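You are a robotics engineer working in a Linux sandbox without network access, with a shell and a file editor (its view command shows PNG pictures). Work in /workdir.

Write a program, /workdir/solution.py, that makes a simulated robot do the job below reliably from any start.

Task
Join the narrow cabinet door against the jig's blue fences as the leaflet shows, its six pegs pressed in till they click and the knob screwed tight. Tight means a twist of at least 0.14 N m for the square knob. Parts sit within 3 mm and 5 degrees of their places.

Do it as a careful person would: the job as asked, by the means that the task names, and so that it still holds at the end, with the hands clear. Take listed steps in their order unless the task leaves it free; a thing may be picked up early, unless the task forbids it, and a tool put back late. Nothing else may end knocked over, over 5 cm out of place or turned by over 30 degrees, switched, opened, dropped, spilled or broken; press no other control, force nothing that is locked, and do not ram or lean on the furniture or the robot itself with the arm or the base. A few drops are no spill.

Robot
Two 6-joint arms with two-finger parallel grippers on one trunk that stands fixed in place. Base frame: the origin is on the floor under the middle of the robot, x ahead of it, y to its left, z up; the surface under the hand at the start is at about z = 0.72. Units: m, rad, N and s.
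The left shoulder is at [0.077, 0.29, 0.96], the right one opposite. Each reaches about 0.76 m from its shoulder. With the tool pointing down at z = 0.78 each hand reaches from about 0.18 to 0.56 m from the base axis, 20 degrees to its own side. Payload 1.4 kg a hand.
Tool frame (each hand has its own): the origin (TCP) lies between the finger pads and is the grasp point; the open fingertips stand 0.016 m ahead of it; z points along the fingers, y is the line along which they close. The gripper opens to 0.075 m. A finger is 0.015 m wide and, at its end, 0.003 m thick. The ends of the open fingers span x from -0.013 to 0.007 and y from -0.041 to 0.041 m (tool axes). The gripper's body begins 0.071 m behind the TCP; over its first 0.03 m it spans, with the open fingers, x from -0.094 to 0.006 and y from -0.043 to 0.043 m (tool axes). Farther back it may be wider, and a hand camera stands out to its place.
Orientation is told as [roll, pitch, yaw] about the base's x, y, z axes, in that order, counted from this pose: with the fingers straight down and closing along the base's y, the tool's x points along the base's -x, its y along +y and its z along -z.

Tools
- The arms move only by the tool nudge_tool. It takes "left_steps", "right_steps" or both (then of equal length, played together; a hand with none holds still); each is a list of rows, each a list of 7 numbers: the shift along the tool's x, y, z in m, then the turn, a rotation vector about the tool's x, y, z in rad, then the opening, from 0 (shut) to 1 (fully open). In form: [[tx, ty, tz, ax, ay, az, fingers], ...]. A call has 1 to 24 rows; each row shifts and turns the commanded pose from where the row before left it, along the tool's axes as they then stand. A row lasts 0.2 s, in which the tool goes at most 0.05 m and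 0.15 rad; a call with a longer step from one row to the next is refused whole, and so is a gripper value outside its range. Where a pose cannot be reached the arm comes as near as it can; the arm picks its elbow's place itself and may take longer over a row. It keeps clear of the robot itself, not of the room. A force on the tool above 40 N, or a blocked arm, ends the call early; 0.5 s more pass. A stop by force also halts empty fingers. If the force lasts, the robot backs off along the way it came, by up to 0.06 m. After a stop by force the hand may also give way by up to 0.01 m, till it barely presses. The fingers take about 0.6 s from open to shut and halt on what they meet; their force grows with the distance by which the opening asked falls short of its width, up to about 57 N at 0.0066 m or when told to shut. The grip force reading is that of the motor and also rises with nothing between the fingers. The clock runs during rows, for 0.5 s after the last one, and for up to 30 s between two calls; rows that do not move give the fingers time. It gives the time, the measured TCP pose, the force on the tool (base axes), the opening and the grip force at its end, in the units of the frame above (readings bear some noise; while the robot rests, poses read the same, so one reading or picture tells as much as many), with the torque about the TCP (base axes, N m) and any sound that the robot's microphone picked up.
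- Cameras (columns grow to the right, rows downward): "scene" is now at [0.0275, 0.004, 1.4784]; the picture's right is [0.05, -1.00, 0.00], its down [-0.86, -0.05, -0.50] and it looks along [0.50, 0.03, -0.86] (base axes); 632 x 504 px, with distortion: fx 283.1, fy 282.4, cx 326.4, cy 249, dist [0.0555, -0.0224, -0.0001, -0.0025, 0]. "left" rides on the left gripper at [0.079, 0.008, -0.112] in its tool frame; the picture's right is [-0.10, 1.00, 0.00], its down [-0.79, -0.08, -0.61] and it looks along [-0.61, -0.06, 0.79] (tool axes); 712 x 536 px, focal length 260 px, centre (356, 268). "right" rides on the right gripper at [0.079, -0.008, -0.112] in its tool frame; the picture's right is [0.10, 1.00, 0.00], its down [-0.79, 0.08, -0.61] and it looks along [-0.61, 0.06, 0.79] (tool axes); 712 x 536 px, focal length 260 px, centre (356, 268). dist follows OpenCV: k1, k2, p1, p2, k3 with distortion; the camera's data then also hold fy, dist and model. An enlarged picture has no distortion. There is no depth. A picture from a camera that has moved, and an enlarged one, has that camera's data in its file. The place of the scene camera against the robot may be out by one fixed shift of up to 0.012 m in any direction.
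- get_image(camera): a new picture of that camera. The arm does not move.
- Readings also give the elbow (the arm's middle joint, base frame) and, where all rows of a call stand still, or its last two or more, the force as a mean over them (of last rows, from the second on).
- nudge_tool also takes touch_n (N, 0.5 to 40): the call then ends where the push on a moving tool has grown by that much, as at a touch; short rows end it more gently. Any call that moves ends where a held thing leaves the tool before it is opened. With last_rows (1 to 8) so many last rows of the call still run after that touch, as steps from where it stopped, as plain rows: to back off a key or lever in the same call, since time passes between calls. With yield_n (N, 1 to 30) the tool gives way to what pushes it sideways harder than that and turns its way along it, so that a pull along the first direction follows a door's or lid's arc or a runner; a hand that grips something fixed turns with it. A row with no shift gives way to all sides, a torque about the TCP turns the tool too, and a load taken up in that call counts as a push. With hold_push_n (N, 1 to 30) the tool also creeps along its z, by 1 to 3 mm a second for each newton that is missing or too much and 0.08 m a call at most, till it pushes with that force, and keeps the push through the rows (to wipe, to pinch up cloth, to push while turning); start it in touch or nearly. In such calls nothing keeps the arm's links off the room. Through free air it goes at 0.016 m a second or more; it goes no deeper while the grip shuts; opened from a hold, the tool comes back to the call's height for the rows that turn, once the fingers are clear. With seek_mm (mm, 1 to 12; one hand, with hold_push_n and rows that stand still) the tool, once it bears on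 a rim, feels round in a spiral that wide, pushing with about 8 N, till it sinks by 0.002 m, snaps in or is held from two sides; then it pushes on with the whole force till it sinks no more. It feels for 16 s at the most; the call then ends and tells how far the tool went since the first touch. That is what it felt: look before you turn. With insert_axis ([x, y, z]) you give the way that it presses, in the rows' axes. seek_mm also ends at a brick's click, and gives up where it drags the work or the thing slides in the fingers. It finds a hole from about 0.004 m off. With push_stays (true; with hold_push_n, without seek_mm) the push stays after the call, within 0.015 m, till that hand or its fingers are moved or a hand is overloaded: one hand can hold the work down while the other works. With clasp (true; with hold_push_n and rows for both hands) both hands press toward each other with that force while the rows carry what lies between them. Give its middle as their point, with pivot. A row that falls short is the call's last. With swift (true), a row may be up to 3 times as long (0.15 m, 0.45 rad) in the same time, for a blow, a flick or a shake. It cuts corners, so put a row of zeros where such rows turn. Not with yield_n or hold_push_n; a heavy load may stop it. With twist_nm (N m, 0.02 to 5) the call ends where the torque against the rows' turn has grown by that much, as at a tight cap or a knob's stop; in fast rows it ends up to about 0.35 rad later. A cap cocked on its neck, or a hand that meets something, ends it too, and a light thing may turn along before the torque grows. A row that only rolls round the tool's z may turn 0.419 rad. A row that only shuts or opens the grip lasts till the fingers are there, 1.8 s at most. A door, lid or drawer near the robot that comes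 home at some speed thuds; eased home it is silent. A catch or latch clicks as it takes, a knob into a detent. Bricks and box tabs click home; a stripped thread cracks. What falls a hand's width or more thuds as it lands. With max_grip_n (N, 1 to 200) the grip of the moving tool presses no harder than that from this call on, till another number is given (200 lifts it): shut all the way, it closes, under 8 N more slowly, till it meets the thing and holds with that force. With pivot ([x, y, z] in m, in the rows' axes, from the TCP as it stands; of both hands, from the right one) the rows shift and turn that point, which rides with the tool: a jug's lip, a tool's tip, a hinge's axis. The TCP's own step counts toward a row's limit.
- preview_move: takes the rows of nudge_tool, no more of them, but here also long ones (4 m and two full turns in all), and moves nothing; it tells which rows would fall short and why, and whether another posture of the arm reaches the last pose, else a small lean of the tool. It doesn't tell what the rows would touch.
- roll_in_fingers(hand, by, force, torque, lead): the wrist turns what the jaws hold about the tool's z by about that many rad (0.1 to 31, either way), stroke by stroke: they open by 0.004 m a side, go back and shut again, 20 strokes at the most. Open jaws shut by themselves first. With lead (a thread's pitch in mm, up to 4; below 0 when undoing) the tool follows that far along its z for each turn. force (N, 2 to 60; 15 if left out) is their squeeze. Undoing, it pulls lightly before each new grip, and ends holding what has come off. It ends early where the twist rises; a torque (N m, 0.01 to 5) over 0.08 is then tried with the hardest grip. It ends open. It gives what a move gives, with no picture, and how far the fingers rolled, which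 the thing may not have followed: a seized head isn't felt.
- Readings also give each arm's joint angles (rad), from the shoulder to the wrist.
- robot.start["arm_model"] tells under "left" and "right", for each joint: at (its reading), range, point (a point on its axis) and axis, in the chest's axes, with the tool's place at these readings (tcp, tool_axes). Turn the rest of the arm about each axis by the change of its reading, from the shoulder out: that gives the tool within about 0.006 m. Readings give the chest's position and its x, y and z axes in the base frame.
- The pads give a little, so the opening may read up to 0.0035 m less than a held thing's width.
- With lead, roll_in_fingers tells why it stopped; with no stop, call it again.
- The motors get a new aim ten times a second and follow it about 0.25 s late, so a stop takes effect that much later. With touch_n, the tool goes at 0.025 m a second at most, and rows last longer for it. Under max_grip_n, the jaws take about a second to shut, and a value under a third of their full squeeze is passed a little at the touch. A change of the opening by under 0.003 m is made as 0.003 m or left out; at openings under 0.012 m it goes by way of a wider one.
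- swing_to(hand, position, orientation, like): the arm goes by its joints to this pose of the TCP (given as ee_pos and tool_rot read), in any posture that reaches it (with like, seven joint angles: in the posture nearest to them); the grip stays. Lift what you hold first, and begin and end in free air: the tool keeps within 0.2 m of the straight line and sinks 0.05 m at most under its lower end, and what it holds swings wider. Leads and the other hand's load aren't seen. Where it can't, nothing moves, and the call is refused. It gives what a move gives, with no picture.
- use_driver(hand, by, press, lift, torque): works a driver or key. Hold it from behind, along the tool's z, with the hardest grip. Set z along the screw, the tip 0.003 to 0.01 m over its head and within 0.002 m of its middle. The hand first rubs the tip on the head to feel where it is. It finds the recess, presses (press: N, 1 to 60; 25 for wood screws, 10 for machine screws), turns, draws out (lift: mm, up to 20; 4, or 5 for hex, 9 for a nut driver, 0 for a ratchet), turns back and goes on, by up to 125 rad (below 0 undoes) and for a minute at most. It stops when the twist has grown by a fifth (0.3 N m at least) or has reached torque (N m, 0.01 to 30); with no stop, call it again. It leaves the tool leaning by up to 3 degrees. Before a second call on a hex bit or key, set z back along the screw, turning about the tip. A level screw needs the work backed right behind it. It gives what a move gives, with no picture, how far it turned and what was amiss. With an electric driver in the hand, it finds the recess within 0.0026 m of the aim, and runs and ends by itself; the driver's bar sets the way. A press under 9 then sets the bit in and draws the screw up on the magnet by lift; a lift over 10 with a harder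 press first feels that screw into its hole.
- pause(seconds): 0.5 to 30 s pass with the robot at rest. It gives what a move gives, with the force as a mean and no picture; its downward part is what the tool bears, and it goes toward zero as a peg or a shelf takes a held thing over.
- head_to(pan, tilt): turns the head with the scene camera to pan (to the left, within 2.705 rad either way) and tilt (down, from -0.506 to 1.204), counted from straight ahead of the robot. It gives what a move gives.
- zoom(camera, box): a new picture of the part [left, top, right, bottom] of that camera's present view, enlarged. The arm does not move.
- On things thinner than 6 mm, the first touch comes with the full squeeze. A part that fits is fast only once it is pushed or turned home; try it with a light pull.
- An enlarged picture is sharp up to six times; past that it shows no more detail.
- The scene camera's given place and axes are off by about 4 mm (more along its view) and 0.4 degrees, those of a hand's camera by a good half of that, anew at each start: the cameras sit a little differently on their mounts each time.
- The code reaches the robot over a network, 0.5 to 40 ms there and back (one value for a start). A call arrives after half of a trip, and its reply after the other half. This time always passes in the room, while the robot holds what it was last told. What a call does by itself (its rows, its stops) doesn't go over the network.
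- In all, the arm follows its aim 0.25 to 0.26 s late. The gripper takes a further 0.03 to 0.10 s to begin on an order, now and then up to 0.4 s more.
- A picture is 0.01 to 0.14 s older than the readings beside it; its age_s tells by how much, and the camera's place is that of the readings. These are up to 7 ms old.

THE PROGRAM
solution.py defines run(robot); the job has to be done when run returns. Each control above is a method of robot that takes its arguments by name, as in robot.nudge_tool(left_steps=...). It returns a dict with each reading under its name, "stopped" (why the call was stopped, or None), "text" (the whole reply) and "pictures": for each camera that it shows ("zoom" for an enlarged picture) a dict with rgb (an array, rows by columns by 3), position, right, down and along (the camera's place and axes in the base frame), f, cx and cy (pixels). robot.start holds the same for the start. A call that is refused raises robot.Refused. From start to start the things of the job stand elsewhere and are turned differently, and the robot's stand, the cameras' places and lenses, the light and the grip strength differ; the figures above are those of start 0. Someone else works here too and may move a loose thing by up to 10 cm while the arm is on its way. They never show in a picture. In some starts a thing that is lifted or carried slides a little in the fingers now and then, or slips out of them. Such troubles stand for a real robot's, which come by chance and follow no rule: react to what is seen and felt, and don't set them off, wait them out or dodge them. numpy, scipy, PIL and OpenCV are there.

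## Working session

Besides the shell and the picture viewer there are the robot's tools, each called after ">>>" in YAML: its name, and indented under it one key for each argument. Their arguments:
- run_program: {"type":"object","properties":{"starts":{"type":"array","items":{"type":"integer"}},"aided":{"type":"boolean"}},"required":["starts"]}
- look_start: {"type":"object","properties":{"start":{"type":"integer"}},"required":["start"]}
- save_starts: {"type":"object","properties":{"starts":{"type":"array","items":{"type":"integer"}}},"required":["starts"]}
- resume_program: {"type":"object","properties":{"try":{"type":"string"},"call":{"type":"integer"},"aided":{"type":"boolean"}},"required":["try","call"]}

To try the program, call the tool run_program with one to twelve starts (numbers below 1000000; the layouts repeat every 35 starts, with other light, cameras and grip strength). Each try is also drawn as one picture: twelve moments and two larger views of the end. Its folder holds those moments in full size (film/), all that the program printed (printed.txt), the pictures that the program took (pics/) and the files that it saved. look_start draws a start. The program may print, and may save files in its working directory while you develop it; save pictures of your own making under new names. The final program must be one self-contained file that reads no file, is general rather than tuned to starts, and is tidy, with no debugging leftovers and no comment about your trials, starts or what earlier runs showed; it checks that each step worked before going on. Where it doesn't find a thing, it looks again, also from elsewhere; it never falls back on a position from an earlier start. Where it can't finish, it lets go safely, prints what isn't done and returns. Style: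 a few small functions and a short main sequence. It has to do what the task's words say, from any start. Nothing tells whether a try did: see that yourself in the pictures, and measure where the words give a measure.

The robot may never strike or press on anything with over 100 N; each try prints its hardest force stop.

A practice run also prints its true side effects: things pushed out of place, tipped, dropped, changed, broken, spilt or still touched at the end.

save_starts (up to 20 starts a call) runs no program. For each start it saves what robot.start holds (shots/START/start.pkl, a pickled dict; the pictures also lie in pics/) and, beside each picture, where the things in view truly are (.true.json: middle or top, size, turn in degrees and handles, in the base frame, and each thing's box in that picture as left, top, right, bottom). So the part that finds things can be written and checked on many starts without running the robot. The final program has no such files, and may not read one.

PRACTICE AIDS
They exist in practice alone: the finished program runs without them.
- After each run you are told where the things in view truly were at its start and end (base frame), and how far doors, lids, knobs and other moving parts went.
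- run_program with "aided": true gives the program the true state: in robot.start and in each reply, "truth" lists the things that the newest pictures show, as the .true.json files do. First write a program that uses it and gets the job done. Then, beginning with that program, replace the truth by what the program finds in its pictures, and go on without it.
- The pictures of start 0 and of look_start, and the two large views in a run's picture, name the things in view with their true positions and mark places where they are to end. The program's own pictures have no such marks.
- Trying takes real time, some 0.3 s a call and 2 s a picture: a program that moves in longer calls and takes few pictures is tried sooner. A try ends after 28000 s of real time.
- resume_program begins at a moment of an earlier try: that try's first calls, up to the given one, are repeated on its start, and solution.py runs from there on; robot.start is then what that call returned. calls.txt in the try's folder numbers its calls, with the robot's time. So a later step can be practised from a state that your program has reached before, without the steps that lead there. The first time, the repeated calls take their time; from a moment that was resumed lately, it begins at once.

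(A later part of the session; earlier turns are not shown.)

```bash
cd /workdir && cp -r src src_ctx16a && python build.py && python lint.py; awk 'length($0)>120' solution.py; wc -l solution.py; cat sim2.sh; cat src/00_head.py src/40_arm.py
```

```text
long draw_out 26
long set_peg 26
unused def run
long __init__ 25
long search 26
long refine 28
long look 30
2366 solution.py
export OMP_NUM_THREADS=1 OPENBLAS_NUM_THREADS=1
(timeout 570 python sim.py $1 "list(${2:-range(35)})[::2]" > /tmp/a.txt 2>&1 &  timeout 570 python sim.py $1 "list(${2:-range(35)})[1::2]" > /tmp/b.txt 2>&1; wait); cat /tmp/a.txt /tmp/b.txt | grep -v '^ *[~^]*$' | sort -n -s | cut -c1-${W:-200}
"""Join the narrow cabinet door on its jig: frame, six pegs, knob.

The head camera finds the things; the hand cameras, matched against edge models of the things, tell where the
soft arms truly are.  Lengths are in m and angles in rad, except in the shapes, which are given in mm.
"""
import contextlib
import functools
import itertools
from collections import Counter, namedtuple

import cv2
import numpy as np
from scipy.linalg import block_diag
from scipy.ndimage import maximum_filter
from scipy.spatial import ConvexHull
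from scipy.spatial.transform import Rotation

TABLE = 0.72
BOARD = TABLE + 0.012
DOOR_TOP = BOARD + 0.019
UP = np.array([0.0, 0.0, 1.0])
FINGERS_DOWN = np.diag([-1.0, 1.0, -1.0])
RANDOM = np.random.default_rng(0)
DEG = np.pi / 180


class Trouble(Exception):
    """A step did not work out."""


# ---------------------------------------------------------------- poses

def turn(vector):
    """The matrix of a rotation vector; like the other functions here, it takes one or many."""
    vector = np.asarray(vector, float)
    return Rotation.from_rotvec(vector.reshape(-1, 3)).as_matrix().reshape(*vector.shape, 3)


def pose(place=(0, 0, 0), axes=np.eye(3)):
    T = np.zeros((*np.broadcast_shapes(np.shape(place)[:-1], np.shape(axes)[:-2]), 4, 4))
    T[..., :3, :3], T[..., :3, 3], T[..., 3, 3] = axes, place, 1
    return T


def flat(x, y, z=0.0, yaw=0.0):
    return pose((x, y, z), turn((0, 0, yaw)))


def on_side(height, angle=np.pi / 2):
    return pose((0, 0, height), turn((0, -angle, 0)))


def inverse(T):
    return np.linalg.inv(T)


def apply(T, points):
    origin = T[:3, 3] if T.ndim == 2 else T[..., None, :3, 3]
    return np.asarray(points, float) @ T[..., :3, :3].swapaxes(-1, -2) + origin


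def shifted(T, by):
    return pose(T[..., :3, 3] + by, T[..., :3, :3])


def twisted(T, twist):
    """T shifted by twist[:3] and turned about its own origin by twist[3:], both in the outer axes."""
    return pose(T[..., :3, 3] + twist[..., :3], turn(twist[..., 3:]) @ T[..., :3, :3])


def twist_to(start, end):
    change = end[..., :3, :3] @ start[..., :3, :3].swapaxes(-1, -2)
    vector = Rotation.from_matrix(change.reshape(-1, 3, 3)).as_rotvec().reshape(change.shape[:-1])
    return np.concatenate([end[..., :3, 3] - start[..., :3, 3], vector], -1)


def heading(T):
    return np.arctan2(T[..., 1, 0], T[..., 0, 0])


def lies_flat(T):
    return T[2, 2] > 0.9995


def wrap(angle, period=2 * np.pi):
    return (angle + period / 2) % period - period / 2


def norm(v):
    return np.linalg.norm(v, axis=-1)


def tool_axes(yaw, tilt, roll=0.0):
    """Fingers down, rolled about themselves, pointed ahead by tilt (the camera sinks) and turned to yaw."""
    return turn((0, 0, yaw)) @ turn((0, -tilt, 0)) @ turn((0, 0, roll)) @ FINGERS_DOWN

# ---------------------------------------------------------------- an arm, and how it differs from its readings

JOINTS = [0, 1, 3, 4, 5, 6]
USUAL_ERRORS = np.r_[[0] * 6, 0, 1, 11, 15, [0] * 8, 2.2, 1.3, 0.4, 0.2, 1.2, 0.6, [0] * 6] / 1000
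ERROR_SIZES = np.r_[[40] * 6, 4, 4, 8, 8, 9, 9, 9, 15, 15, 1, 1, 1, [0.6] * 6, 1, 1, 1, 3, 3, 3] / 1000
PLAY = 0.0023
FRICTION_LAG = np.array([1.0, 5.5, 5.0, 8.0, 8.0, 8.0]) / 1000
FLEX = np.array([0, 0.3, 1.5, 11, 15, 0]) / 1000
GIVE = FLEX + 1 / np.array([200, 500, 340, 18, 18, 18])
BENT_ELBOW = 0.6
READING_NOISE = np.r_[[0.0003] * 3, [0.001] * 3]


def read_pose(reply, side):
    axes = Rotation.from_euler("xyz", reply[side + "_tool_rot"]).as_matrix() @ FINGERS_DOWN
    return pose(reply[side + "_ee_pos"], axes)


def straight(*corners):
    """Poses close together on straight lines through the corners."""
    poses = [corners[0]]
    for corner in corners[1:]:
        leg = twist_to(poses[-1], corner)
        count = int(max(norm(leg[:3]) / 0.008, norm(leg[3:]) / 0.05)) + 2
        poses += list(twisted(poses[-1], np.outer(np.arange(1, count + 1) / count, leg)))
    return np.array(poses)


class Linkage:
    """The arm's joints, with a Kalman filter on its errors.

    The errors are: six joint offsets, four sags under gravity, the base's shift and tilt, the tool's shift, six
    backlashes, and a twist that holds only near the present pose.  `taut` tells which way each backlash is taken up.
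    """

    def __init__(self, start, side):
        model = start["arm_model"][side]
        self.zero, self.limits = np.array(model["at"])[JOINTS], np.array(model["range"])[JOINTS].T + [[0.03], [-0.03]]
        self.limits[0, 2] = 0.36
        self.pivots = np.array(model["point"])[JOINTS] + start["chest position"]
        self.axes = np.array(model["axis"])[JOINTS]
        self.axes /= norm(self.axes)[:, None]
        self.tool = pose(np.add(model["tcp"], start["chest position"]),
                         Rotation.from_matrix(np.transpose(model["tool_axes"])).as_matrix())
        self.errors, self.covariance, self.taut = USUAL_ERRORS, np.diag(ERROR_SIZES ** 2), np.zeros(6)

    def chain(self, q):
        """The tool's pose as it would be read, its twist for each joint, and the joints' places."""
        T, pivots, axes = pose(np.zeros((*q.shape[:-1], 3))), [], []
        for k, (pivot, axis) in enumerate(zip(self.pivots, self.axes)):
            pivots.append(T[..., :3, :3] @ pivot + T[..., :3, 3])
            axes.append(T[..., :3, :3] @ axis)
            R = turn((q[..., k, None] - self.zero[k]) * axis)
            T = T @ pose(pivot - R @ pivot, R)
        T, pivots, axes = T @ self.tool, np.stack(pivots, -2), np.stack(axes, -2)
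        return T, np.concatenate([np.cross(axes, T[..., None, :3, 3] - pivots), axes], -1).swapaxes(-1, -2), pivots

    def gravity(self, q):
        """Roughly the torques that the links' weights put on the four middle joints."""
        T, twists, pivots = self.chain(q)
        centres = [(pivots[..., k, :] + pivots[..., k + 1, :]) / 2 for k in (1, 2, 3)]
        centres += [pivots[..., 5, :], (T @ (-0.044, 0, -0.09, 1))[..., :3]]
        weights = 9.81 * np.array([1.3, 1.0, 0.45, 0.4, 0.6])
        return np.stack([sum(w * (np.cross(UP, c - pivots[..., j, :]) * twists[..., 3:, j]).sum(-1)
                             for c, w in zip(centres[j - 1:], weights[j - 1:])) for j in range(1, 5)], -1)

    def true(self, q):
        """The tool's true pose at these readings, and its twists for each error."""
        torques = self.gravity(q)
        bent = q + self.errors[:6]
        bent[..., 1:5] += self.errors[6:10] * torques
        T, twists, _ = self.chain(bent)
        slope = np.zeros((*q.shape[:-1], 6, len(self.errors)))
        slope[..., :6], slope[..., 6:10] = twists, twists[..., 1:5] * torques[..., None, :]
        slope[..., :5, 10:15], slope[..., :3, 15:18] = np.eye(5), T[..., :3, :3]
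        slope[..., 18:24], slope[..., 24:] = -twists * self.taut, np.eye(6)
        for k in (0, 1):
            slope[..., :3, 13 + k] = np.cross(np.eye(3)[k], T[..., :3, 3] - self.pivots[0])
        return twisted(T, slope[..., 10:] @ self.errors[10:]), slope

    def solve(self, targets, seed=None, rounds=18):
        """The readings that bring the tool to the targets, and by how much (m) they miss."""
        if seed is None:
            wrist = targets[..., :3, 3] - 0.19 * targets[..., :3, 2] - self.pivots[0]
            seed = np.zeros((*targets.shape[:-2], 6)) + (0, 0.6, 1.6, 0.6, 1.57, 0)
            seed[..., 0] = self.axes[0, 2] * np.arctan2(wrist[..., 1], wrist[..., 0])
        q, scale = np.zeros((*targets.shape[:-2], 6)) + seed, np.r_[1, 1, 1, 0.15, 0.15, 0.15]
        for _ in range(rounds):
            T, slope = self.true(q)
            miss, twists = twist_to(T, targets) * scale, slope[..., :6] * scale[:, None]
            if norm(miss).max() < 2e-5:
                break
            pull = np.einsum("...ij,...i->...j", twists, miss)
            free = ~((q <= self.limits[0]) & (pull < 0) | (q >= self.limits[1]) & (pull > 0))
            twists = twists * free[..., None, :]
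            damping = (2e-5 + 0.2 * norm(miss) ** 2 / (norm(miss) + 0.01))[..., None, None] * np.eye(6)
            step = np.linalg.solve(twists.swapaxes(-1, -2) @ twists + damping, (pull * free)[..., None])[..., 0]
            q = (q + step).clip(*self.limits)
        return q, norm(miss)

    def forget_local(self, travel):
        kept = np.r_[np.ones(24), np.full(6, np.exp(-travel / 0.15))]
        self.errors = self.errors * kept
        self.covariance = self.covariance * np.outer(kept, kept) + np.diag((1 - kept ** 2) * ERROR_SIZES ** 2)

    def doubt(self, q):
        slope = self.true(q)[1]
        return np.linalg.cholesky(slope @ self.covariance @ slope.T + np.diag(READING_NOISE ** 2))

    def learn(self, q, fit):
        """Takes in what a fit that began with doubt(q) has found out about the tool's pose."""
        gain = self.covariance @ self.true(q)[1].T @ np.linalg.inv(fit.roots[0][:, :6]).T
        self.errors = self.errors + gain @ fit.guess[:6]
        self.covariance = self.covariance - gain @ (np.eye(6) - np.linalg.inv(fit.information)[:6, :6]) @ gain.T


class Arm(Linkage):
    """An arm's moves and pictures. `held` is the thing in its fingers, `hold` the tool's pose in that thing's frame."""

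    def __init__(self, robot, side):
        super().__init__(robot.start, side)
        self.robot, self.side, self.sign = robot, side, 1 if side == "left" else -1
        self.q, self.opening, self.held, self.hold, self.origin = self.zero, 0.075, None, None, None
        self.parking = pose((0.15, 0.55 * self.sign, 1.02), tool_axes(0.9 * self.sign, 0))
        self.view, self.clicked, self.stopped = Picture(robot.start["pictures"][side]), False, ""
        self.note(robot.start)
        self.command = self.read
        self.mount = inverse(self.read) @ self.view.told

    def note(self, reply):
        self.reply, self.read = reply, read_pose(reply, self.side)
        self.width, self.force = reply[self.side + "_width"], np.array(reply[self.side + "_ft_force"])
        q = self.readings_for(self.read, np.array(reply[self.side + "_joint angles"])[JOINTS])
        self.clicked |= "snap" in reply["text"]
        self.forget_local(0.25 * norm(q - self.q))
        self.q, self.taut = q, (self.taut + (q - self.q) / PLAY).clip(-1, 1)

    def readings_for(self, T, q, damping=1e-3):
        for _ in range(2):
            there, twists, _ = self.chain(q)
            q = q + np.linalg.solve(twists.T @ twists + damping * np.eye(6), twists.T @ twist_to(there, T))
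        return q

    @property
    def pose(self):
        return self.true(self.q)[0]

    def send(self, commands, **options):
        """Plays poses, as the robot would read them, row by row; tells whether all were played."""
        self.stopped = ""
        for first in range(0, len(commands), 24):
            poses = np.array([self.command, *commands[first:first + 24]])
            steps = twist_to(np.eye(4), inverse(poses[:-1]) @ poses[1:])
            rows = [[*step, float(self.opening / 0.075)] for step in steps.tolist()]
            self.note(self.robot.nudge_tool(**{self.side + "_steps": rows}, **options))
            self.command = poses[-1]
            if self.reply["stopped"] or "out of reach" in self.reply["text"]:
                self.stopped = self.reply["stopped"] or "out of reach"
                self.swing(self.read)
                if self.held and "left the tool" in self.stopped:
                    self.lose()
                return False
        return True

    def lose(self):
        thing, self.held = self.held, None
        thing.pose = self.pose @ inverse(self.hold)
        raise Trouble(f"the {thing.kind} has slipped out of the fingers")

    def play(self, commands, pace, **options):
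        """Goes through these joint commands, easing in and out."""
        poses = np.array([self.command, *self.chain(np.array(commands))[0]])
        legs = twist_to(poses[:-1], poses[1:])
        time = np.r_[0, np.cumsum(np.maximum(norm(legs[:, :3]) / 0.046, norm(legs[:, 3:]) / 0.138) / pace + 1e-9)]
        count = int(np.ceil(time[-1] + 1.2))
        speeds = np.minimum(np.minimum(np.arange(count) + 0.6, np.arange(count)[::-1] * 0.5 + 0.25), 1)
        at = np.interp(np.cumsum(speeds) / speeds.sum() * time[-1], time, np.arange(len(time)))
        leg = at.astype(int).clip(0, len(legs) - 1)
        poses = twisted(poses[leg], legs[leg] * (at - leg)[:, None])
        return self.send([*poses, poses[-1]], **options)

    @property
    def lead(self):
        """How far each joint's command is ahead of its reading."""
        return self.readings_for(self.command, self.q, 1e-7) - self.q

    def follow(self, path, pace, **options):
        """Goes through these joint readings, with each joint's command ahead by its friction and backlash."""
        lead, taut, commands = self.lead, self.taut, []
        for q, step in zip(path, np.diff([self.q, *path], axis=0)):
            lead, taut = (lead + 6 * step).clip(-FRICTION_LAG, FRICTION_LAG), (taut + step / PLAY).clip(-1, 1)
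            commands.append(q + lead + (taut - self.taut) * self.errors[18:24])
        arrived = self.play(commands, pace, **options)
        if arrived:
            self.taut = taut
        return arrived

    def move(self, *targets, pace=0.4, **options):
        """Straight lines of the tool through the targets."""
        path, miss = self.solve(straight(self.pose, *targets)[1:], self.q)
        if miss.max() > 0.006:
            raise Trouble("the way is out of reach")
        return self.follow(path, pace, **options)

    def rise(self, height, pace=0.4):
        """Straight up. Near full stretch, where the force reading stops free moves, an empty hand leans outward."""
        outward = np.cross(self.pose[:3, 3] - self.pivots[0], UP)
        leans = np.linspace(0, 0 if self.held else min(4 * height, 0.45), 8)
        targets = twisted(shifted(self.pose, height * UP), np.outer(leans, np.r_[0, 0, 0, outward / norm(outward)]))
        ends, miss = self.solve(targets, self.q)
        target = targets[(ends[:, 2].clip(max=BENT_ELBOW) - 20 * miss - 0.1 * leans).argmax()]
        for _ in range(3):
            if self.follow(self.solve(straight(self.pose, target)[1:], self.q)[0], pace):
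                return

    def park(self):
        for height in TABLE + np.array([0.14, 0.14, 0.14, 0.14, 0.19, 0.24]):
            if self.pose[2, 3] < height:
                self.rise(height + 0.02 - self.pose[2, 3], 0.8)
            with contextlib.suppress(self.robot.Refused):
                if self.pose[2, 3] > TABLE + 0.14 and self.swing(self.parking):
                    return
        raise Trouble(f"the {self.side} arm does not get clear of the table")

    def shift(self, by, stride=0.003, **options):
        """A small move by the three big joints alone, which stick and slip less than those of the wrist."""
        slope, count = self.true(self.q)[1][:3, :3], int(norm(by) / stride) + 1
        step = np.r_[np.linalg.solve(slope.T @ slope + 2e-4 * np.eye(3), slope.T @ by), 0, 0, 0]
        way = np.sign(step) * (np.abs(step) > 0.0005)
        start = self.q + way * FRICTION_LAG + np.abs(way) * (way - self.taut) * self.errors[18:24]
        return self.send(self.chain(start + np.outer(np.r_[1:count + 1, count] / count, step))[0], **options)

    def miss(self, target, point=(0, 0, 0)):
        """The way from a point that rides on the tool to where it is with the tool at the target."""
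        return apply(target, point) - apply(self.pose, point)

    def bearing(self, point):
        """Where a point that rides on the tool is, with the links bent by the upward force on it."""
        twists = self.true(self.q)[1][:3, 1:5]
        return apply(self.pose, point) + twists @ (FLEX[1:5] * twists[2] * max(0.0, self.force[2] - 1))

    def creep(self, spot, point=(0, 0, 0), force=8, tolerance=0.0005):
        """Brings a point of the tool down to the spot in small steps, or till it clicks, strays or pushes this hard.

        Once it bears, the commands of all joints lead so that the push stays upright, by little more than is felt.
        """
        command, level, pushed = self.q + self.lead, self.bearing(point)[2], max(0.0, self.force[2])
        for count in range(80):
            at, twists = self.bearing(point), self.true(self.q)[1][:3, :6]
            debug("press", self, spot - at)
            bears, aside = np.clip((self.force[2] - 2) / 3, 0, 1), norm((spot - at)[:2])
            if norm(spot - at) < tolerance + 0.00003 * count or self.force[2] > force:
                return
            if bears > 0.4 and (at[2] < spot[2] + tolerance or aside > 0.007):
                return
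            level = np.clip(level + bears * (at[2] - level), at[2] - 0.004, at[2] + 0.004)
            down = min(level - spot[2], 2.2 * tolerance if aside < 2.2 * tolerance and bears < 0.5 else 0.0004)
            steps = np.linalg.solve(twists[:, :3].T @ twists[:, :3] + 2e-4 * np.eye(3), twists[:, :3].T)
            gains = 0.25 * bears + (1 - bears) * np.array([0.7, 0.6, 0.25])
            command[:3] += gains * (steps @ (np.r_[spot[:2], level] - at).clip(-0.004, 0.004)) - steps[:, 2] * down
            more = np.clip(max(0.0, self.force[2]) * 1.25 + 3 - pushed, -1.6, 1.6 * bears)
            command, level, pushed = command - more * GIVE * twists[2], level - down, pushed + more
            if not self.send([self.chain(command)[0]] * 2):
                raise Trouble("the hand was stopped on its way down")
            if "snap" in self.reply["text"]:
                return

    def drag(self, targets, push):
        """Presses down along the targets; the soft arm is sent further till it gets there or slips off."""
        way = self.miss(targets[-1]) * (1, 1, 0)
        self.move(*targets, pace=0.12, hold_push_n=push, insert_axis=(-self.read[2, :3]).tolist())
        for _ in range(4):
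            miss = self.miss(targets[-1])
            debug("dragging", miss * 1000, self.force)
            if miss @ way < 0.004 * norm(way) or miss[2] > 0.0055 or self.stopped:
                break
            self.send(shifted(self.command, np.outer((0.3, 0.6, 0.6), miss * (1, 1, 0))), hold_push_n=push,
                      insert_axis=(-self.read[2, :3]).tolist())
        self.swing(self.read)

    def ease(self):
        """Takes the push off the tool."""
        self.play([self.q + FLEX * self.true(self.q)[1][2, :6] * max(0.0, self.force[2])], 0.2)

    def grip(self, opening, **options):
        self.opening = min(opening, 0.075)
        self.send([self.command] * 2, **options)

    def swing(self, T):
        """Goes by the robot's own way to a pose as it is read, which also renews the record of the command."""
        self.note(self.robot.swing_to(
            hand=self.side, position=T[:3, 3].tolist(), like=np.insert(self.q, 2, 0).tolist(),
            orientation=Rotation.from_matrix(T[:3, :3] @ FINGERS_DOWN).as_euler("xyz").tolist()))
        self.command = self.read if self.reply["stopped"] else T
        return not self.reply["stopped"]

    def picture(self, points=None, margin=0.02):
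        """A picture of the hand's camera, enlarged around the points if there are any."""
        if points is None:
            return Picture(self.robot.get_image(camera=self.side)["pictures"][self.side])
        view, camera = self.view, self.pose @ self.mount
        pixels = view.pixels(camera, points).clip(0, view.size)
        half = np.ptp(pixels, axis=0) / 2 + margin * view.f / norm(points.mean(0) - camera[:3, 3])
        half = view.size / 2 * np.clip((2 * half / view.size).max(), 1 / 6, 1)
        middle = ((pixels.min(0) + pixels.max(0)) / 2).clip(half, view.size - half)
        return Picture(self.zoom(middle - half, middle + half))

    def zoom(self, low, high):
        return self.robot.zoom(camera=self.side, box=np.r_[low, high].tolist())["pictures"]["zoom"]

    def wide_picture(self):
        """The part of the view that the fingers leave free, finer than a plain picture shows it."""
        corners = itertools.product((0.02, 0.33, 0.64), (0, 0.31))
        return mosaic([self.zoom(self.view.size * corner, self.view.size * np.add(corner, 0.34)) for corner in corners])

    def find_mount(self):
        """The open fingertips show how the camera sits on the hand."""
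        picture = self.picture(apply(self.pose, OPEN_TIPS.points), 0.008)
        fit = Fit([picture], self.mount, np.eye(4), spread(*[0.0025] * 3, *[0.004] * 3),
                  [(Thing("tips", np.eye(4), OPEN_TIPS), FIXED)]).search().refine()
        if fit.matches[0] > 0.8:
            self.mount = fit.keep()
        return fit.matches[0] > 0.8
```

```bash
cd /workdir && cat src/70_frame.py src/80_pegs.py src/85_knob.py src/89_work.py src/90_main.py
```

```text
# ---------------------------------------------------------------- joining the frame

Slot = namedtuple("Slot", "kind x y yaw short aside slack")
SLOTS = [Slot("stile", -0.021, -0.165, 0, np.arange(0.016, 0.12, 0.02), 0.007, 0.011),
         Slot("rail", -0.065, -0.02, 0, (0.028, 0.04, 0.055), 0.011, 0.0022),
         Slot("panel", -0.065, -0.0925, 0, (0.019, 0.03, 0.045), 0.005, 0.008),
         Slot("rail", -0.065, -0.165, 0, (0.028, 0.04, 0.055), 0.011, 0.0022),
         Slot("panel", -0.065, -0.2375, 0, (0.019, 0.03, 0.045), 0.005, 0.005),
         Slot("knob rail", -0.065, -0.31, 0, (0.028, 0.04, 0.055), 0.011, 0.0022),
         Slot("stile", -0.109, -0.165, np.pi, (0.028, 0.04), 0.007, 0.0022)]
Face = namedtuple("Face", "reach floor top opening")
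FRONTS = {"stile": Face(0.021, 0.005, 0.019, 0.07), "panel": Face(0.029, 0.003, 0.0113, 0.05),
          "rail": Face(0.0452, 0.003, 0.0114, 0.011)}
SIDES = {"stile": Face(0.165, 0.009, 0.019, 0.013), "panel": Face(0.052, 0.004, 0.0127, 0.013),
         "rail": Face(0.02, 0.009, 0.019, 0.013)}


def home_of(bench, slot):
    return bench.jig.pose @ flat(slot.x, slot.y, BOARD - TABLE, slot.yaw)


def offset(bench, part, slot):
    """How far the part lies beyond and to the left of its place, and by how much it is turned."""
    x, y, _ = apply(inverse(bench.jig.pose), part.place)
    return x - slot.x, y - slot.y, wrap(heading(part.pose) - heading(bench.jig.pose), np.pi)


def touching(face, way, tilt):
    """The hand's pose, from the middle of a part's foot, with the fingers on the face that is pushed this way."""
    axes = tool_axes(0, tilt)
    fingers = hand_points(face.opening)[0][:2 * len(FINGER_POINTS)] @ axes.T
    floor = fingers[:, 2].min() - face.floor
    low = fingers[fingers[:, 2] < floor + face.top]
    contact = low[low @ way > (low @ way).max() - 0.0008].mean(0)
    return pose(-face.reach * way - (contact[0], contact[1], floor), axes)


def come_beside(bench, part, way, travel, aside=0.0):
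    """Lowers the fingers next to the part, so far left of its middle. Gives the arm, and its pose at the touch."""
    face, along = (FRONTS if way[0] else SIDES)[part.kind.split()[-1]], bench.jig.pose[:3, :3] @ way
    holds = np.array([touching(face, np.array(way), tilt * DEG) for tilt in (22, 28, 10, 34, 0, 40, -12, 48)])
    askew, across = wrap(heading(part.pose) - heading(bench.jig.pose), np.pi), aside * np.cross(UP, along)
    tools = pose(part.place + across, bench.jig.pose[:3, :3]) @ holds
    tools = shifted(tools, np.cross(askew * UP, across - face.reach * along))
    arm, best = bench.easiest(lambda arm: strain(bench, arm, shifted(tools, -0.005 * along), face.opening, [])
                              + strain(bench, arm, shifted(tools, (travel + 0.004) * along), face.opening, bench.things)
                              + 0.7 * np.arange(len(holds)))
    touch, planned, arm.opening = tools[best], part.pose, face.opening
    bench.travel(arm, shifted(touch, 0.025 * UP - 0.005 * along))
    find_again(bench, arm, part, 0.0005)
    part.pose = planned
    lower(arm, shifted(touch, -0.005 * along))
    debug("beside", arm.side, round(np.arcsin(-touch[2, 0]) / DEG), arm.miss(touch) * -1000)
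    if arm.miss(touch)[2] < -0.005:
        raise Trouble(f"the fingers don't get down beside the {part.kind}")
    return arm, touch


def push(bench, part, way, travel, more, aside=0.0):
    """Pushes the part this far towards a fence; aiming further by some more gives the force."""
    along = bench.jig.pose[:3, :3] @ way
    arm, touch = come_beside(bench, part, way, travel, aside)
    for share in np.linspace(0, 1, int(travel / 0.03) + 2)[1:]:
        arm.move(shifted(touch, (share * travel - 0.004) * along), pace=0.12, touch_n=18)
    arm.shift(arm.miss(shifted(touch, (travel + more) * along)), touch_n=16)
    debug("pushed", arm, twist_to(shifted(touch, travel * along), arm.pose))
    part.pose = shifted(part.pose, along * np.clip(-arm.miss(touch) @ along, 0, travel) / (2 if aside else 1))
    back = shifted(arm.pose, -0.006 * along)
    arm.move(back, shifted(back, HOVER * UP - 0.01 * along))


def push_forward(bench, part, slot, more):
    """Pushes the part towards the back fence; a stile that is nearly home, at the end that lags."""
    beyond, _, askew = offset(bench, part, slot)
    one_end = part.kind == "stile" and abs(askew) > 0.003 and -beyond < 0.003 + 0.165 * abs(askew)
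    aside = 0.1 * np.sign(askew) if one_end else 0.0
    push(bench, part, (1, 0, 0), max(0.0, aside * askew - beyond), more, aside)


def nudge_aside(bench, part, way):
    """The opening fingers shift the part this far to the left."""
    arm, _ = come_beside(bench, part, (0, np.sign(way), 0), 0.0)
    planned = part.pose
    find_again(bench, arm, part, 0.0005)
    gap = clearance(arm.pose[None], *hand_points(arm.width), [part])[0]
    debug("nudge", part.kind, arm.side, way * 1000, gap * 1000)
    narrow = arm.opening
    arm.grip(arm.width + 2 * (gap + abs(way)))
    arm.grip(narrow)
    part.pose = shifted(planned, way * bench.jig.pose[:3, 1])
    arm.rise(0.025)


def gap_behind(bench, part, slot):
    """How far the part's worse end is from where it belongs, towards the back fence."""
    beyond, _, askew = offset(bench, part, slot)
    return abs(askew) * SIDES[part.kind.split()[-1]].reach - beyond


def slide_home(bench, part, slot):
    """First sideways into line, then forward into the groove, till the head camera shows it in its place.

    A tenon guides its part from then on; the others are shifted sideways again at the end, or if they jam.
    """
    guided = slot.kind.endswith("rail") or slot.yaw
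    for count in range(10):
        bench.inspect(part, sliding(0.004, 0.003 / part.shape.radius))
        beyond, left, _ = offset(bench, part, slot)
        debug("offset", part.kind, beyond * 1000, left * 1000, _ / DEG)
        allowed = min(0.0008 + 0.00025 * count, 0.002)
        is_in = gap_behind(bench, part, slot) < allowed + 0.0004
        if left < -0.018:
            push(bench, part, (0, 1, 0), -left - 0.008, 0)
        elif beyond < -0.01 and not -slot.slack < left < 0.002:
            nudge_aside(bench, part, -left + 0.0005)
        elif left < -allowed and not guided and (is_in or count % 3 == 2):
            nudge_aside(bench, part, -left + 0.0015)
        elif not is_in:
            push_forward(bench, part, slot, min(0.0035 + 0.0015 * count, 0.009))
        else:
            return
    raise Trouble(f"the {part.kind} does not go home")


def square_up(bench):
    """Brings the closed frame back against the fences: forward by its front stile, sideways by the stile that lags."""
    bench.play, stiles = DOOR_PLAY, [(bench.joined[k], SLOTS[k]) for k in (0, len(SLOTS) - 1)]
    for count in range(10):
        bench.inspect(stiles[1][0], sliding(0.002, 0.008))
        lefts = [offset(bench, *stile)[1] for stile in stiles]
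        debug("offset", "door", gap_behind(bench, *stiles[1]) * 1000, np.multiply(lefts, 1000), offset(bench, *stiles[1])[2] / DEG)
        allowed, more = min(0.0012 + 0.0002 * count, 0.0022), min(0.006 + 0.002 * count, 0.014)
        if gap_behind(bench, *stiles[1]) > allowed:
            push_forward(bench, *stiles[1], more)
        elif min(lefts) < -allowed:
            push(bench, stiles[np.argmin(lefts)][0], (0, 1, 0), -min(lefts), more + 0.002)
        else:
            return
    raise Trouble("the door does not stay at the fences")


def lined_up(bench, slot):
    """The part that already lies on the board in front of this slot, if any."""
    for part in bench.loose:
        beyond, left, askew = offset(bench, part, slot)
        facing = slot.kind != "stile" or np.cos(heading(part.pose) - heading(home_of(bench, slot))) > 0
        on_board = lies_flat(part.pose) and abs(part.place[2] - BOARD) < 0.003
        slack = 0.11 if slot.kind == "stile" or beyond > -0.012 else 0.015
        in_line = abs(askew) < 0.1 and -slot.short[-1] - 0.01 < beyond < 0.003 and -slack < left < 0.004
        if part.kind == slot.kind and facing and on_board and in_line:
            return part
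    return None


def join(bench, slot):
    """Lays the part on the board a little short of its place, and slides it home."""
    home, part = home_of(bench, slot), lined_up(bench, slot)
    if part is None:
        flips = (0,) if slot.kind == "stile" else (0, np.pi)
        goals = [shifted(home, bench.jig.pose[:3, :3] @ (-short, -slot.aside, 0)) @ flat(0, 0, 0, flip)
                 for short in slot.short for flip in flips]
        arm, goal = Route(bench, slot.kind, goals, 20 * np.repeat(slot.short, len(flips))).fetch()
        part = arm.held
        put_down(bench, arm, goal)
    slide_home(bench, part, slot)
    bench.fasten(part, home)

# ---------------------------------------------------------------- the pegs

HOLES = [(x, y) for y in (-0.31, -0.165, -0.02) for x in (-0.03, -0.1)]
PEG_TIP = np.array([0, 0, -0.017])


def bring_over(bench, arm, goal, part, spot, tip):
    """Brings the held thing's tip to just above a spot of the part. Gives the spot, and the tip in the tool's frame."""
    above = pose(apply(part.pose, spot) + 0.005 * UP - tip, goal[:3, :3])
    bench.travel(arm, shifted(above @ arm.hold, 0.018 * UP))
    bench.look(arm, part, sliding(0.001, 0.003))
    check_hold(arm)
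    point = apply(inverse(arm.hold), tip)
    lower(arm, pose(apply(part.pose, spot) + 0.005 * UP - tip, goal[:3, :3]) @ arm.hold, point)
    if not bench.look(arm, part, sliding(0.0007, 0.002), apply(part.pose, spot) + np.outer((0, 0.015), UP)):
        raise Trouble(f"the {part.kind} is not where it was")
    return apply(part.pose, spot), point


def fit_in(bench, kind, part, spot, tip, depth, force):
    """Fetches a thing and lets its tip down past the spot; where it bears on the rim, it tries again close by."""
    goals = [flat(*apply(part.pose, spot) - tip - (depth + 0.002) * UP, k * 15 * DEG) for k in range(24)]
    arm, goal = Route(bench, kind, goals).fetch()
    for aside in (0, 0.002, -0.002, 0, 0.0038, -0.0038):
        rim, point = bring_over(bench, arm, goal, part, spot, tip)
        aim = rim + aside * np.cross(UP, arm.pose[:3, 1])
        if aside:
            arm.creep(aim + 0.003 * UP, point, force)
        arm.creep(aim - depth * UP, point, force)
        debug("depth", kind, round(np.arcsin(-arm.pose[2, 0]) / DEG), aside, (rim - arm.bearing(point)) * 1000, arm.force)
        if rim[2] - arm.bearing(point)[2] > 0.003 or arm.clicked:
            arm.origin = None
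            return arm
        arm.ease()
    raise Trouble(f"the {kind} does not go into its place")


def hover_over(bench, peg, stile, mouth):
    """Brings a hand over the peg in this hole, to where it sees its height. Gives the arm and the grip."""
    seated = pose(apply(stile.pose, mouth) + 0.005 * UP)
    grips = [grip for grip in grips_of(Thing("peg", seated)) if -0.1 < -grip.hold[2, 0] < 0.72]
    costs = [grip.cost for grip in grips]
    arm, best = bench.easiest(lambda arm: strains(bench, arm, peg, grips, seated[None])[:, 0] + costs)
    peg.pose = shifted(seated, 0.004 * UP)
    hover(bench, arm, peg, grips[best])
    return arm, grips[best]


def peg_height(bench, arm, peg, stile, mouth):
    """How far the head of the peg in this hole stands off the stile."""
    for guess, lean, enough in ((0.001, 0.01, 0.62), (0.005, 0.05, 0.62), (0.008, 0.08, 0.62), (0.0, 0.01, 0.5)):
        peg.pose = pose(apply(stile.pose, mouth) + (0.005 + guess) * UP)
        root = spread(0.0004 + 0.012 * lean, 0.0004 + 0.012 * lean, 0.0025, lean, lean, 0)
        if bench.look(arm, peg, root, apply(peg.pose, peg.shape.points)) > enough:
            debug("proud", (peg.place[2] - 0.005 - DOOR_TOP) * 1000, np.arccos(peg.pose[2, 2]) / DEG)
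            return peg.place[2] - 0.005 - DOOR_TOP
    raise Trouble("the peg is not in its hole")


def press(arm, stile, mouth, force):
    """Presses the held peg down its hole and lets go."""
    if not arm.clicked:
        arm.grip(0.0, max_grip_n=200)
        arm.creep(apply(stile.pose, mouth) - 0.03 * UP, apply(inverse(arm.hold), PEG_TIP), force)
    debug("clicked", arm.clicked, arm.force)
    arm.ease()
    let_go(arm)


def set_peg(bench, hole):
    """Presses a peg into the hole till it clicks. A hand that lies far over only starts it, and takes it anew."""
    square_up(bench)
    seat = bench.jig.pose @ flat(*hole, DOOR_TOP - TABLE + 0.005)
    stile, mouth = min(((part, mouth) for part in bench.joined for mouth in part.shape.holes),
                       key=lambda pair: norm(apply(pair[0].pose, pair[1]) - seat[:3, 3]))
    if not any(arm.clicked for arm in bench.arms):
        bench.choice("peg")
    peg = next((peg for peg in bench.loose if norm(peg.place - seat[:3, 3]) < 0.009 and peg.pose[2, 2] > 0.9), None)
    for count in range(6):
        if any(arm.clicked for arm in bench.arms):
            break
        if peg is None:
            arm = fit_in(bench, "peg", stile, mouth, PEG_TIP, 0.006, 7)
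            peg, force = arm.held, 31 if -0.25 < -arm.pose[2, 0] < 0.68 else 10
        else:
            (arm, grip), force = hover_over(bench, peg, stile, mouth), 31
            if peg_height(bench, arm, peg, stile, mouth) < 0.0005 and count > 3:
                break
            peg.pose = pose(peg.place)
            close_on(bench, arm, peg, grip)
        press(arm, stile, mouth, force)
    else:
        raise Trouble("the peg does not go home")
    peg = peg or Thing("peg", seat)
    peg.pose = pose(apply(stile.pose, mouth) + 0.005 * UP)
    bench.fasten(peg, seat)

# ---------------------------------------------------------------- the knob

STUD_FOOT, STUD_TOP = np.array([0, 0, 0.019]), np.array([0, 0, 0.031])
STEP = 15 * DEG
SEATING, FIRM = 0.12, 0.3


def about(place, angle):
    """A clockwise turn about the upright through this place."""
    return flat(*place, -angle) @ pose(-place)


def sweep(bench, arm, knob, tool):
    """Through how many steps the hand can turn the knob from this pose on, and at what strain."""
    tools = np.array([about(knob.place, k * STEP) @ tool for k in range(12)])
    elbows = arm.solve(shifted(tools, (HOVER + 0.01) * UP))[0][:, 2]
    costs = np.where(elbows > BENT_ELBOW, strain(bench, arm, tools, 0.055, [knob]), np.inf)
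    count = int(np.argmax(np.r_[costs, np.inf] > 7)) - 1
    return count, costs[:count + 1].mean() + bench.wariness(arm, tool) if count > 0 else np.inf


def best_stroke(bench, knob):
    """The arm, grip and number of steps of the longest easy turn."""
    grips = [grip._replace(opening=0.055) for grip in grips_of(knob) if grip.square and grip.hold[2, 0] <= 1e-6]
    options = []
    for arm, grip in itertools.product(bench.arms, grips):
        steps, cost = sweep(bench, arm, knob, knob.pose @ grip.hold)
        merit = min(steps, 7) + 0.2 * steps - 0.3 * cost + 3 * grip.hold[2, 0] + (arm is bench.active)
        options.append((merit, arm, grip, steps))
    return max(options, key=lambda option: option[0])[1:]


def knob_height(bench, arm, knob, rail):
    """How far the knob's foot stands off the door."""
    knob.pose = flat(*rail.place[:2], knob.place[2], heading(knob.pose))
    if bench.look(arm, knob, spread(0.002, 0.002, 0.002, 0.01, 0.01, 0.1), apply(knob.pose, knob.shape.points)) < 0.45:
        raise Trouble("the knob is not on its stud")
    return knob.place[2] - DOOR_TOP


def set_knob(bench, rail):
    """Fetches the knob and lets it down over the stud."""
    arm = fit_in(bench, "knob", rail, STUD_TOP, np.zeros(3), 0.012, 4)
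    knob = arm.held
    knob.pose = flat(*apply(rail.pose, STUD_FOOT) + 0.0045 * UP, heading(arm.pose @ inverse(arm.hold)))
    arm.ease()
    let_go(arm)
    return knob


def stroke(bench, knob, rail, firm):
    """Takes the knob and turns it once, keeping the door at the fences. Tells whether the twist stopped it."""
    arm, grip, steps = best_stroke(bench, knob)
    if steps < 1:
        raise Trouble("no hand can turn the knob")
    hover(bench, arm, knob, grip)
    knob_height(bench, arm, knob, rail)
    close_on(bench, arm, knob, grip)
    angle, pace, twist = (min(20 * DEG, steps * STEP), 0.13, FIRM) if firm else (steps * STEP, 0.4, SEATING)
    start, back = arm.pose, (rail.home[:3, 3] - rail.place + (0.001 * firm, 0, 0)).clip(-0.005, 0.005) * (1, 1, 0)
    arm.move(*[shifted(about(knob.place, share * angle) @ start, share * back) for share in np.linspace(0, 1, 9)[1:]],
             pace=pace, twist_nm=twist)
    resisted = "torque" in arm.stopped
    knob.pose = about(knob.place, heading(start) - heading(arm.pose)) @ knob.pose
    debug("turned", arm.side, firm, round(wrap(heading(start) - heading(arm.pose)) / DEG), "z", (knob.place[2] - DOOR_TOP) * 1000, back * 1000, resisted)
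    let_go(arm)
    return resisted


def screw_knob(bench):
    """Runs the knob down its stud; once it seats, slow strokes tighten it."""
    square_up(bench)
    rail, knob, careful = bench.joined[5], bench.choice("knob")[0], 0
    if knob.pose[2, 2] < 0.95 or norm(knob.place - apply(rail.pose, STUD_FOOT + 0.002 * UP)) > 0.01:
        knob = set_knob(bench, rail)
    for _ in range(70):
        resisted = stroke(bench, knob, rail, careful > 0)
        if resisted and careful and knob_height(bench, bench.active, knob, rail) < 0.0015:
            return bench.fasten(knob, flat(*apply(rail.home, STUD_FOOT), heading(knob.pose)))
        careful = 2 if resisted else max(0, careful - 1)
    raise Trouble("the knob does not get tight")

# ---------------------------------------------------------------- the job

STEPS = [slot.kind for slot in SLOTS] + ["peg"] * len(HOLES) + ["knob"]


def empty_hands(bench):
    """Puts back what a hand still holds, or else lets it down where it is."""
    for arm in bench.arms:
        if arm.held and arm.origin is not None:
            with contextlib.suppress(Trouble, bench.robot.Refused):
                put_down(bench, arm, arm.origin)
        if arm.held and arm.origin is not None:
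            down = straight(arm.pose, shifted(arm.pose, (TABLE - arm.pose[2, 3]) * UP))
            arm.follow(arm.solve(down, arm.q)[0], 0.1, touch_n=6)
        if arm.held:
            let_go(arm)


def go_on(bench):
    """Joins the next part in the leaflet's order."""
    done = len(bench.joined)
    if done < len(SLOTS):
        join(bench, SLOTS[done])
    elif done < len(SLOTS) + len(HOLES):
        set_peg(bench, HOLES[done - len(SLOTS)])
    else:
        screw_knob(bench)


def attempt(bench, step):
    """Does a step; after a mishap it looks at the table anew and tries again, less bound to the easiest way."""
    for count in range(12):
        try:
            if count:
                empty_hands(bench)
                bench.survey(by_head=count % 3 > 0)
            bench.whim = 2.0 * np.clip(count - 1, 0, 6)
            return step(bench)
        except (Trouble, bench.robot.Refused, ValueError, IndexError, cv2.error) as trouble:
            debug("trouble")
            reason = trouble
            if bench.active:
                bench.mishaps.append((bench.active, bench.active.pose))
    raise Trouble(reason)


def calibrate(bench):
    for arm in bench.arms:
        bench.calibrate(arm)


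def withdraw(bench):
    """Leaves both hands empty and away from the table."""
    for step in (empty_hands, lambda _: bench.use(None)):
        with contextlib.suppress(Trouble, bench.robot.Refused):
            step(bench)

def run(robot):
    try:
        bench = Bench(robot)
    except (Trouble, robot.Refused) as trouble:
        print(f"Nothing is done: {trouble}.")
        return
    try:
        attempt(bench, calibrate)
        while len(bench.joined) < len(STEPS):
            attempt(bench, go_on)
        attempt(bench, square_up)
    except Trouble as trouble:
        undone = ", ".join(STEPS[len(bench.joined):]) or "the last check against the fences"
        print(f"Stopped, because {trouble}. Not done: {undone}.")
    withdraw(bench)
```

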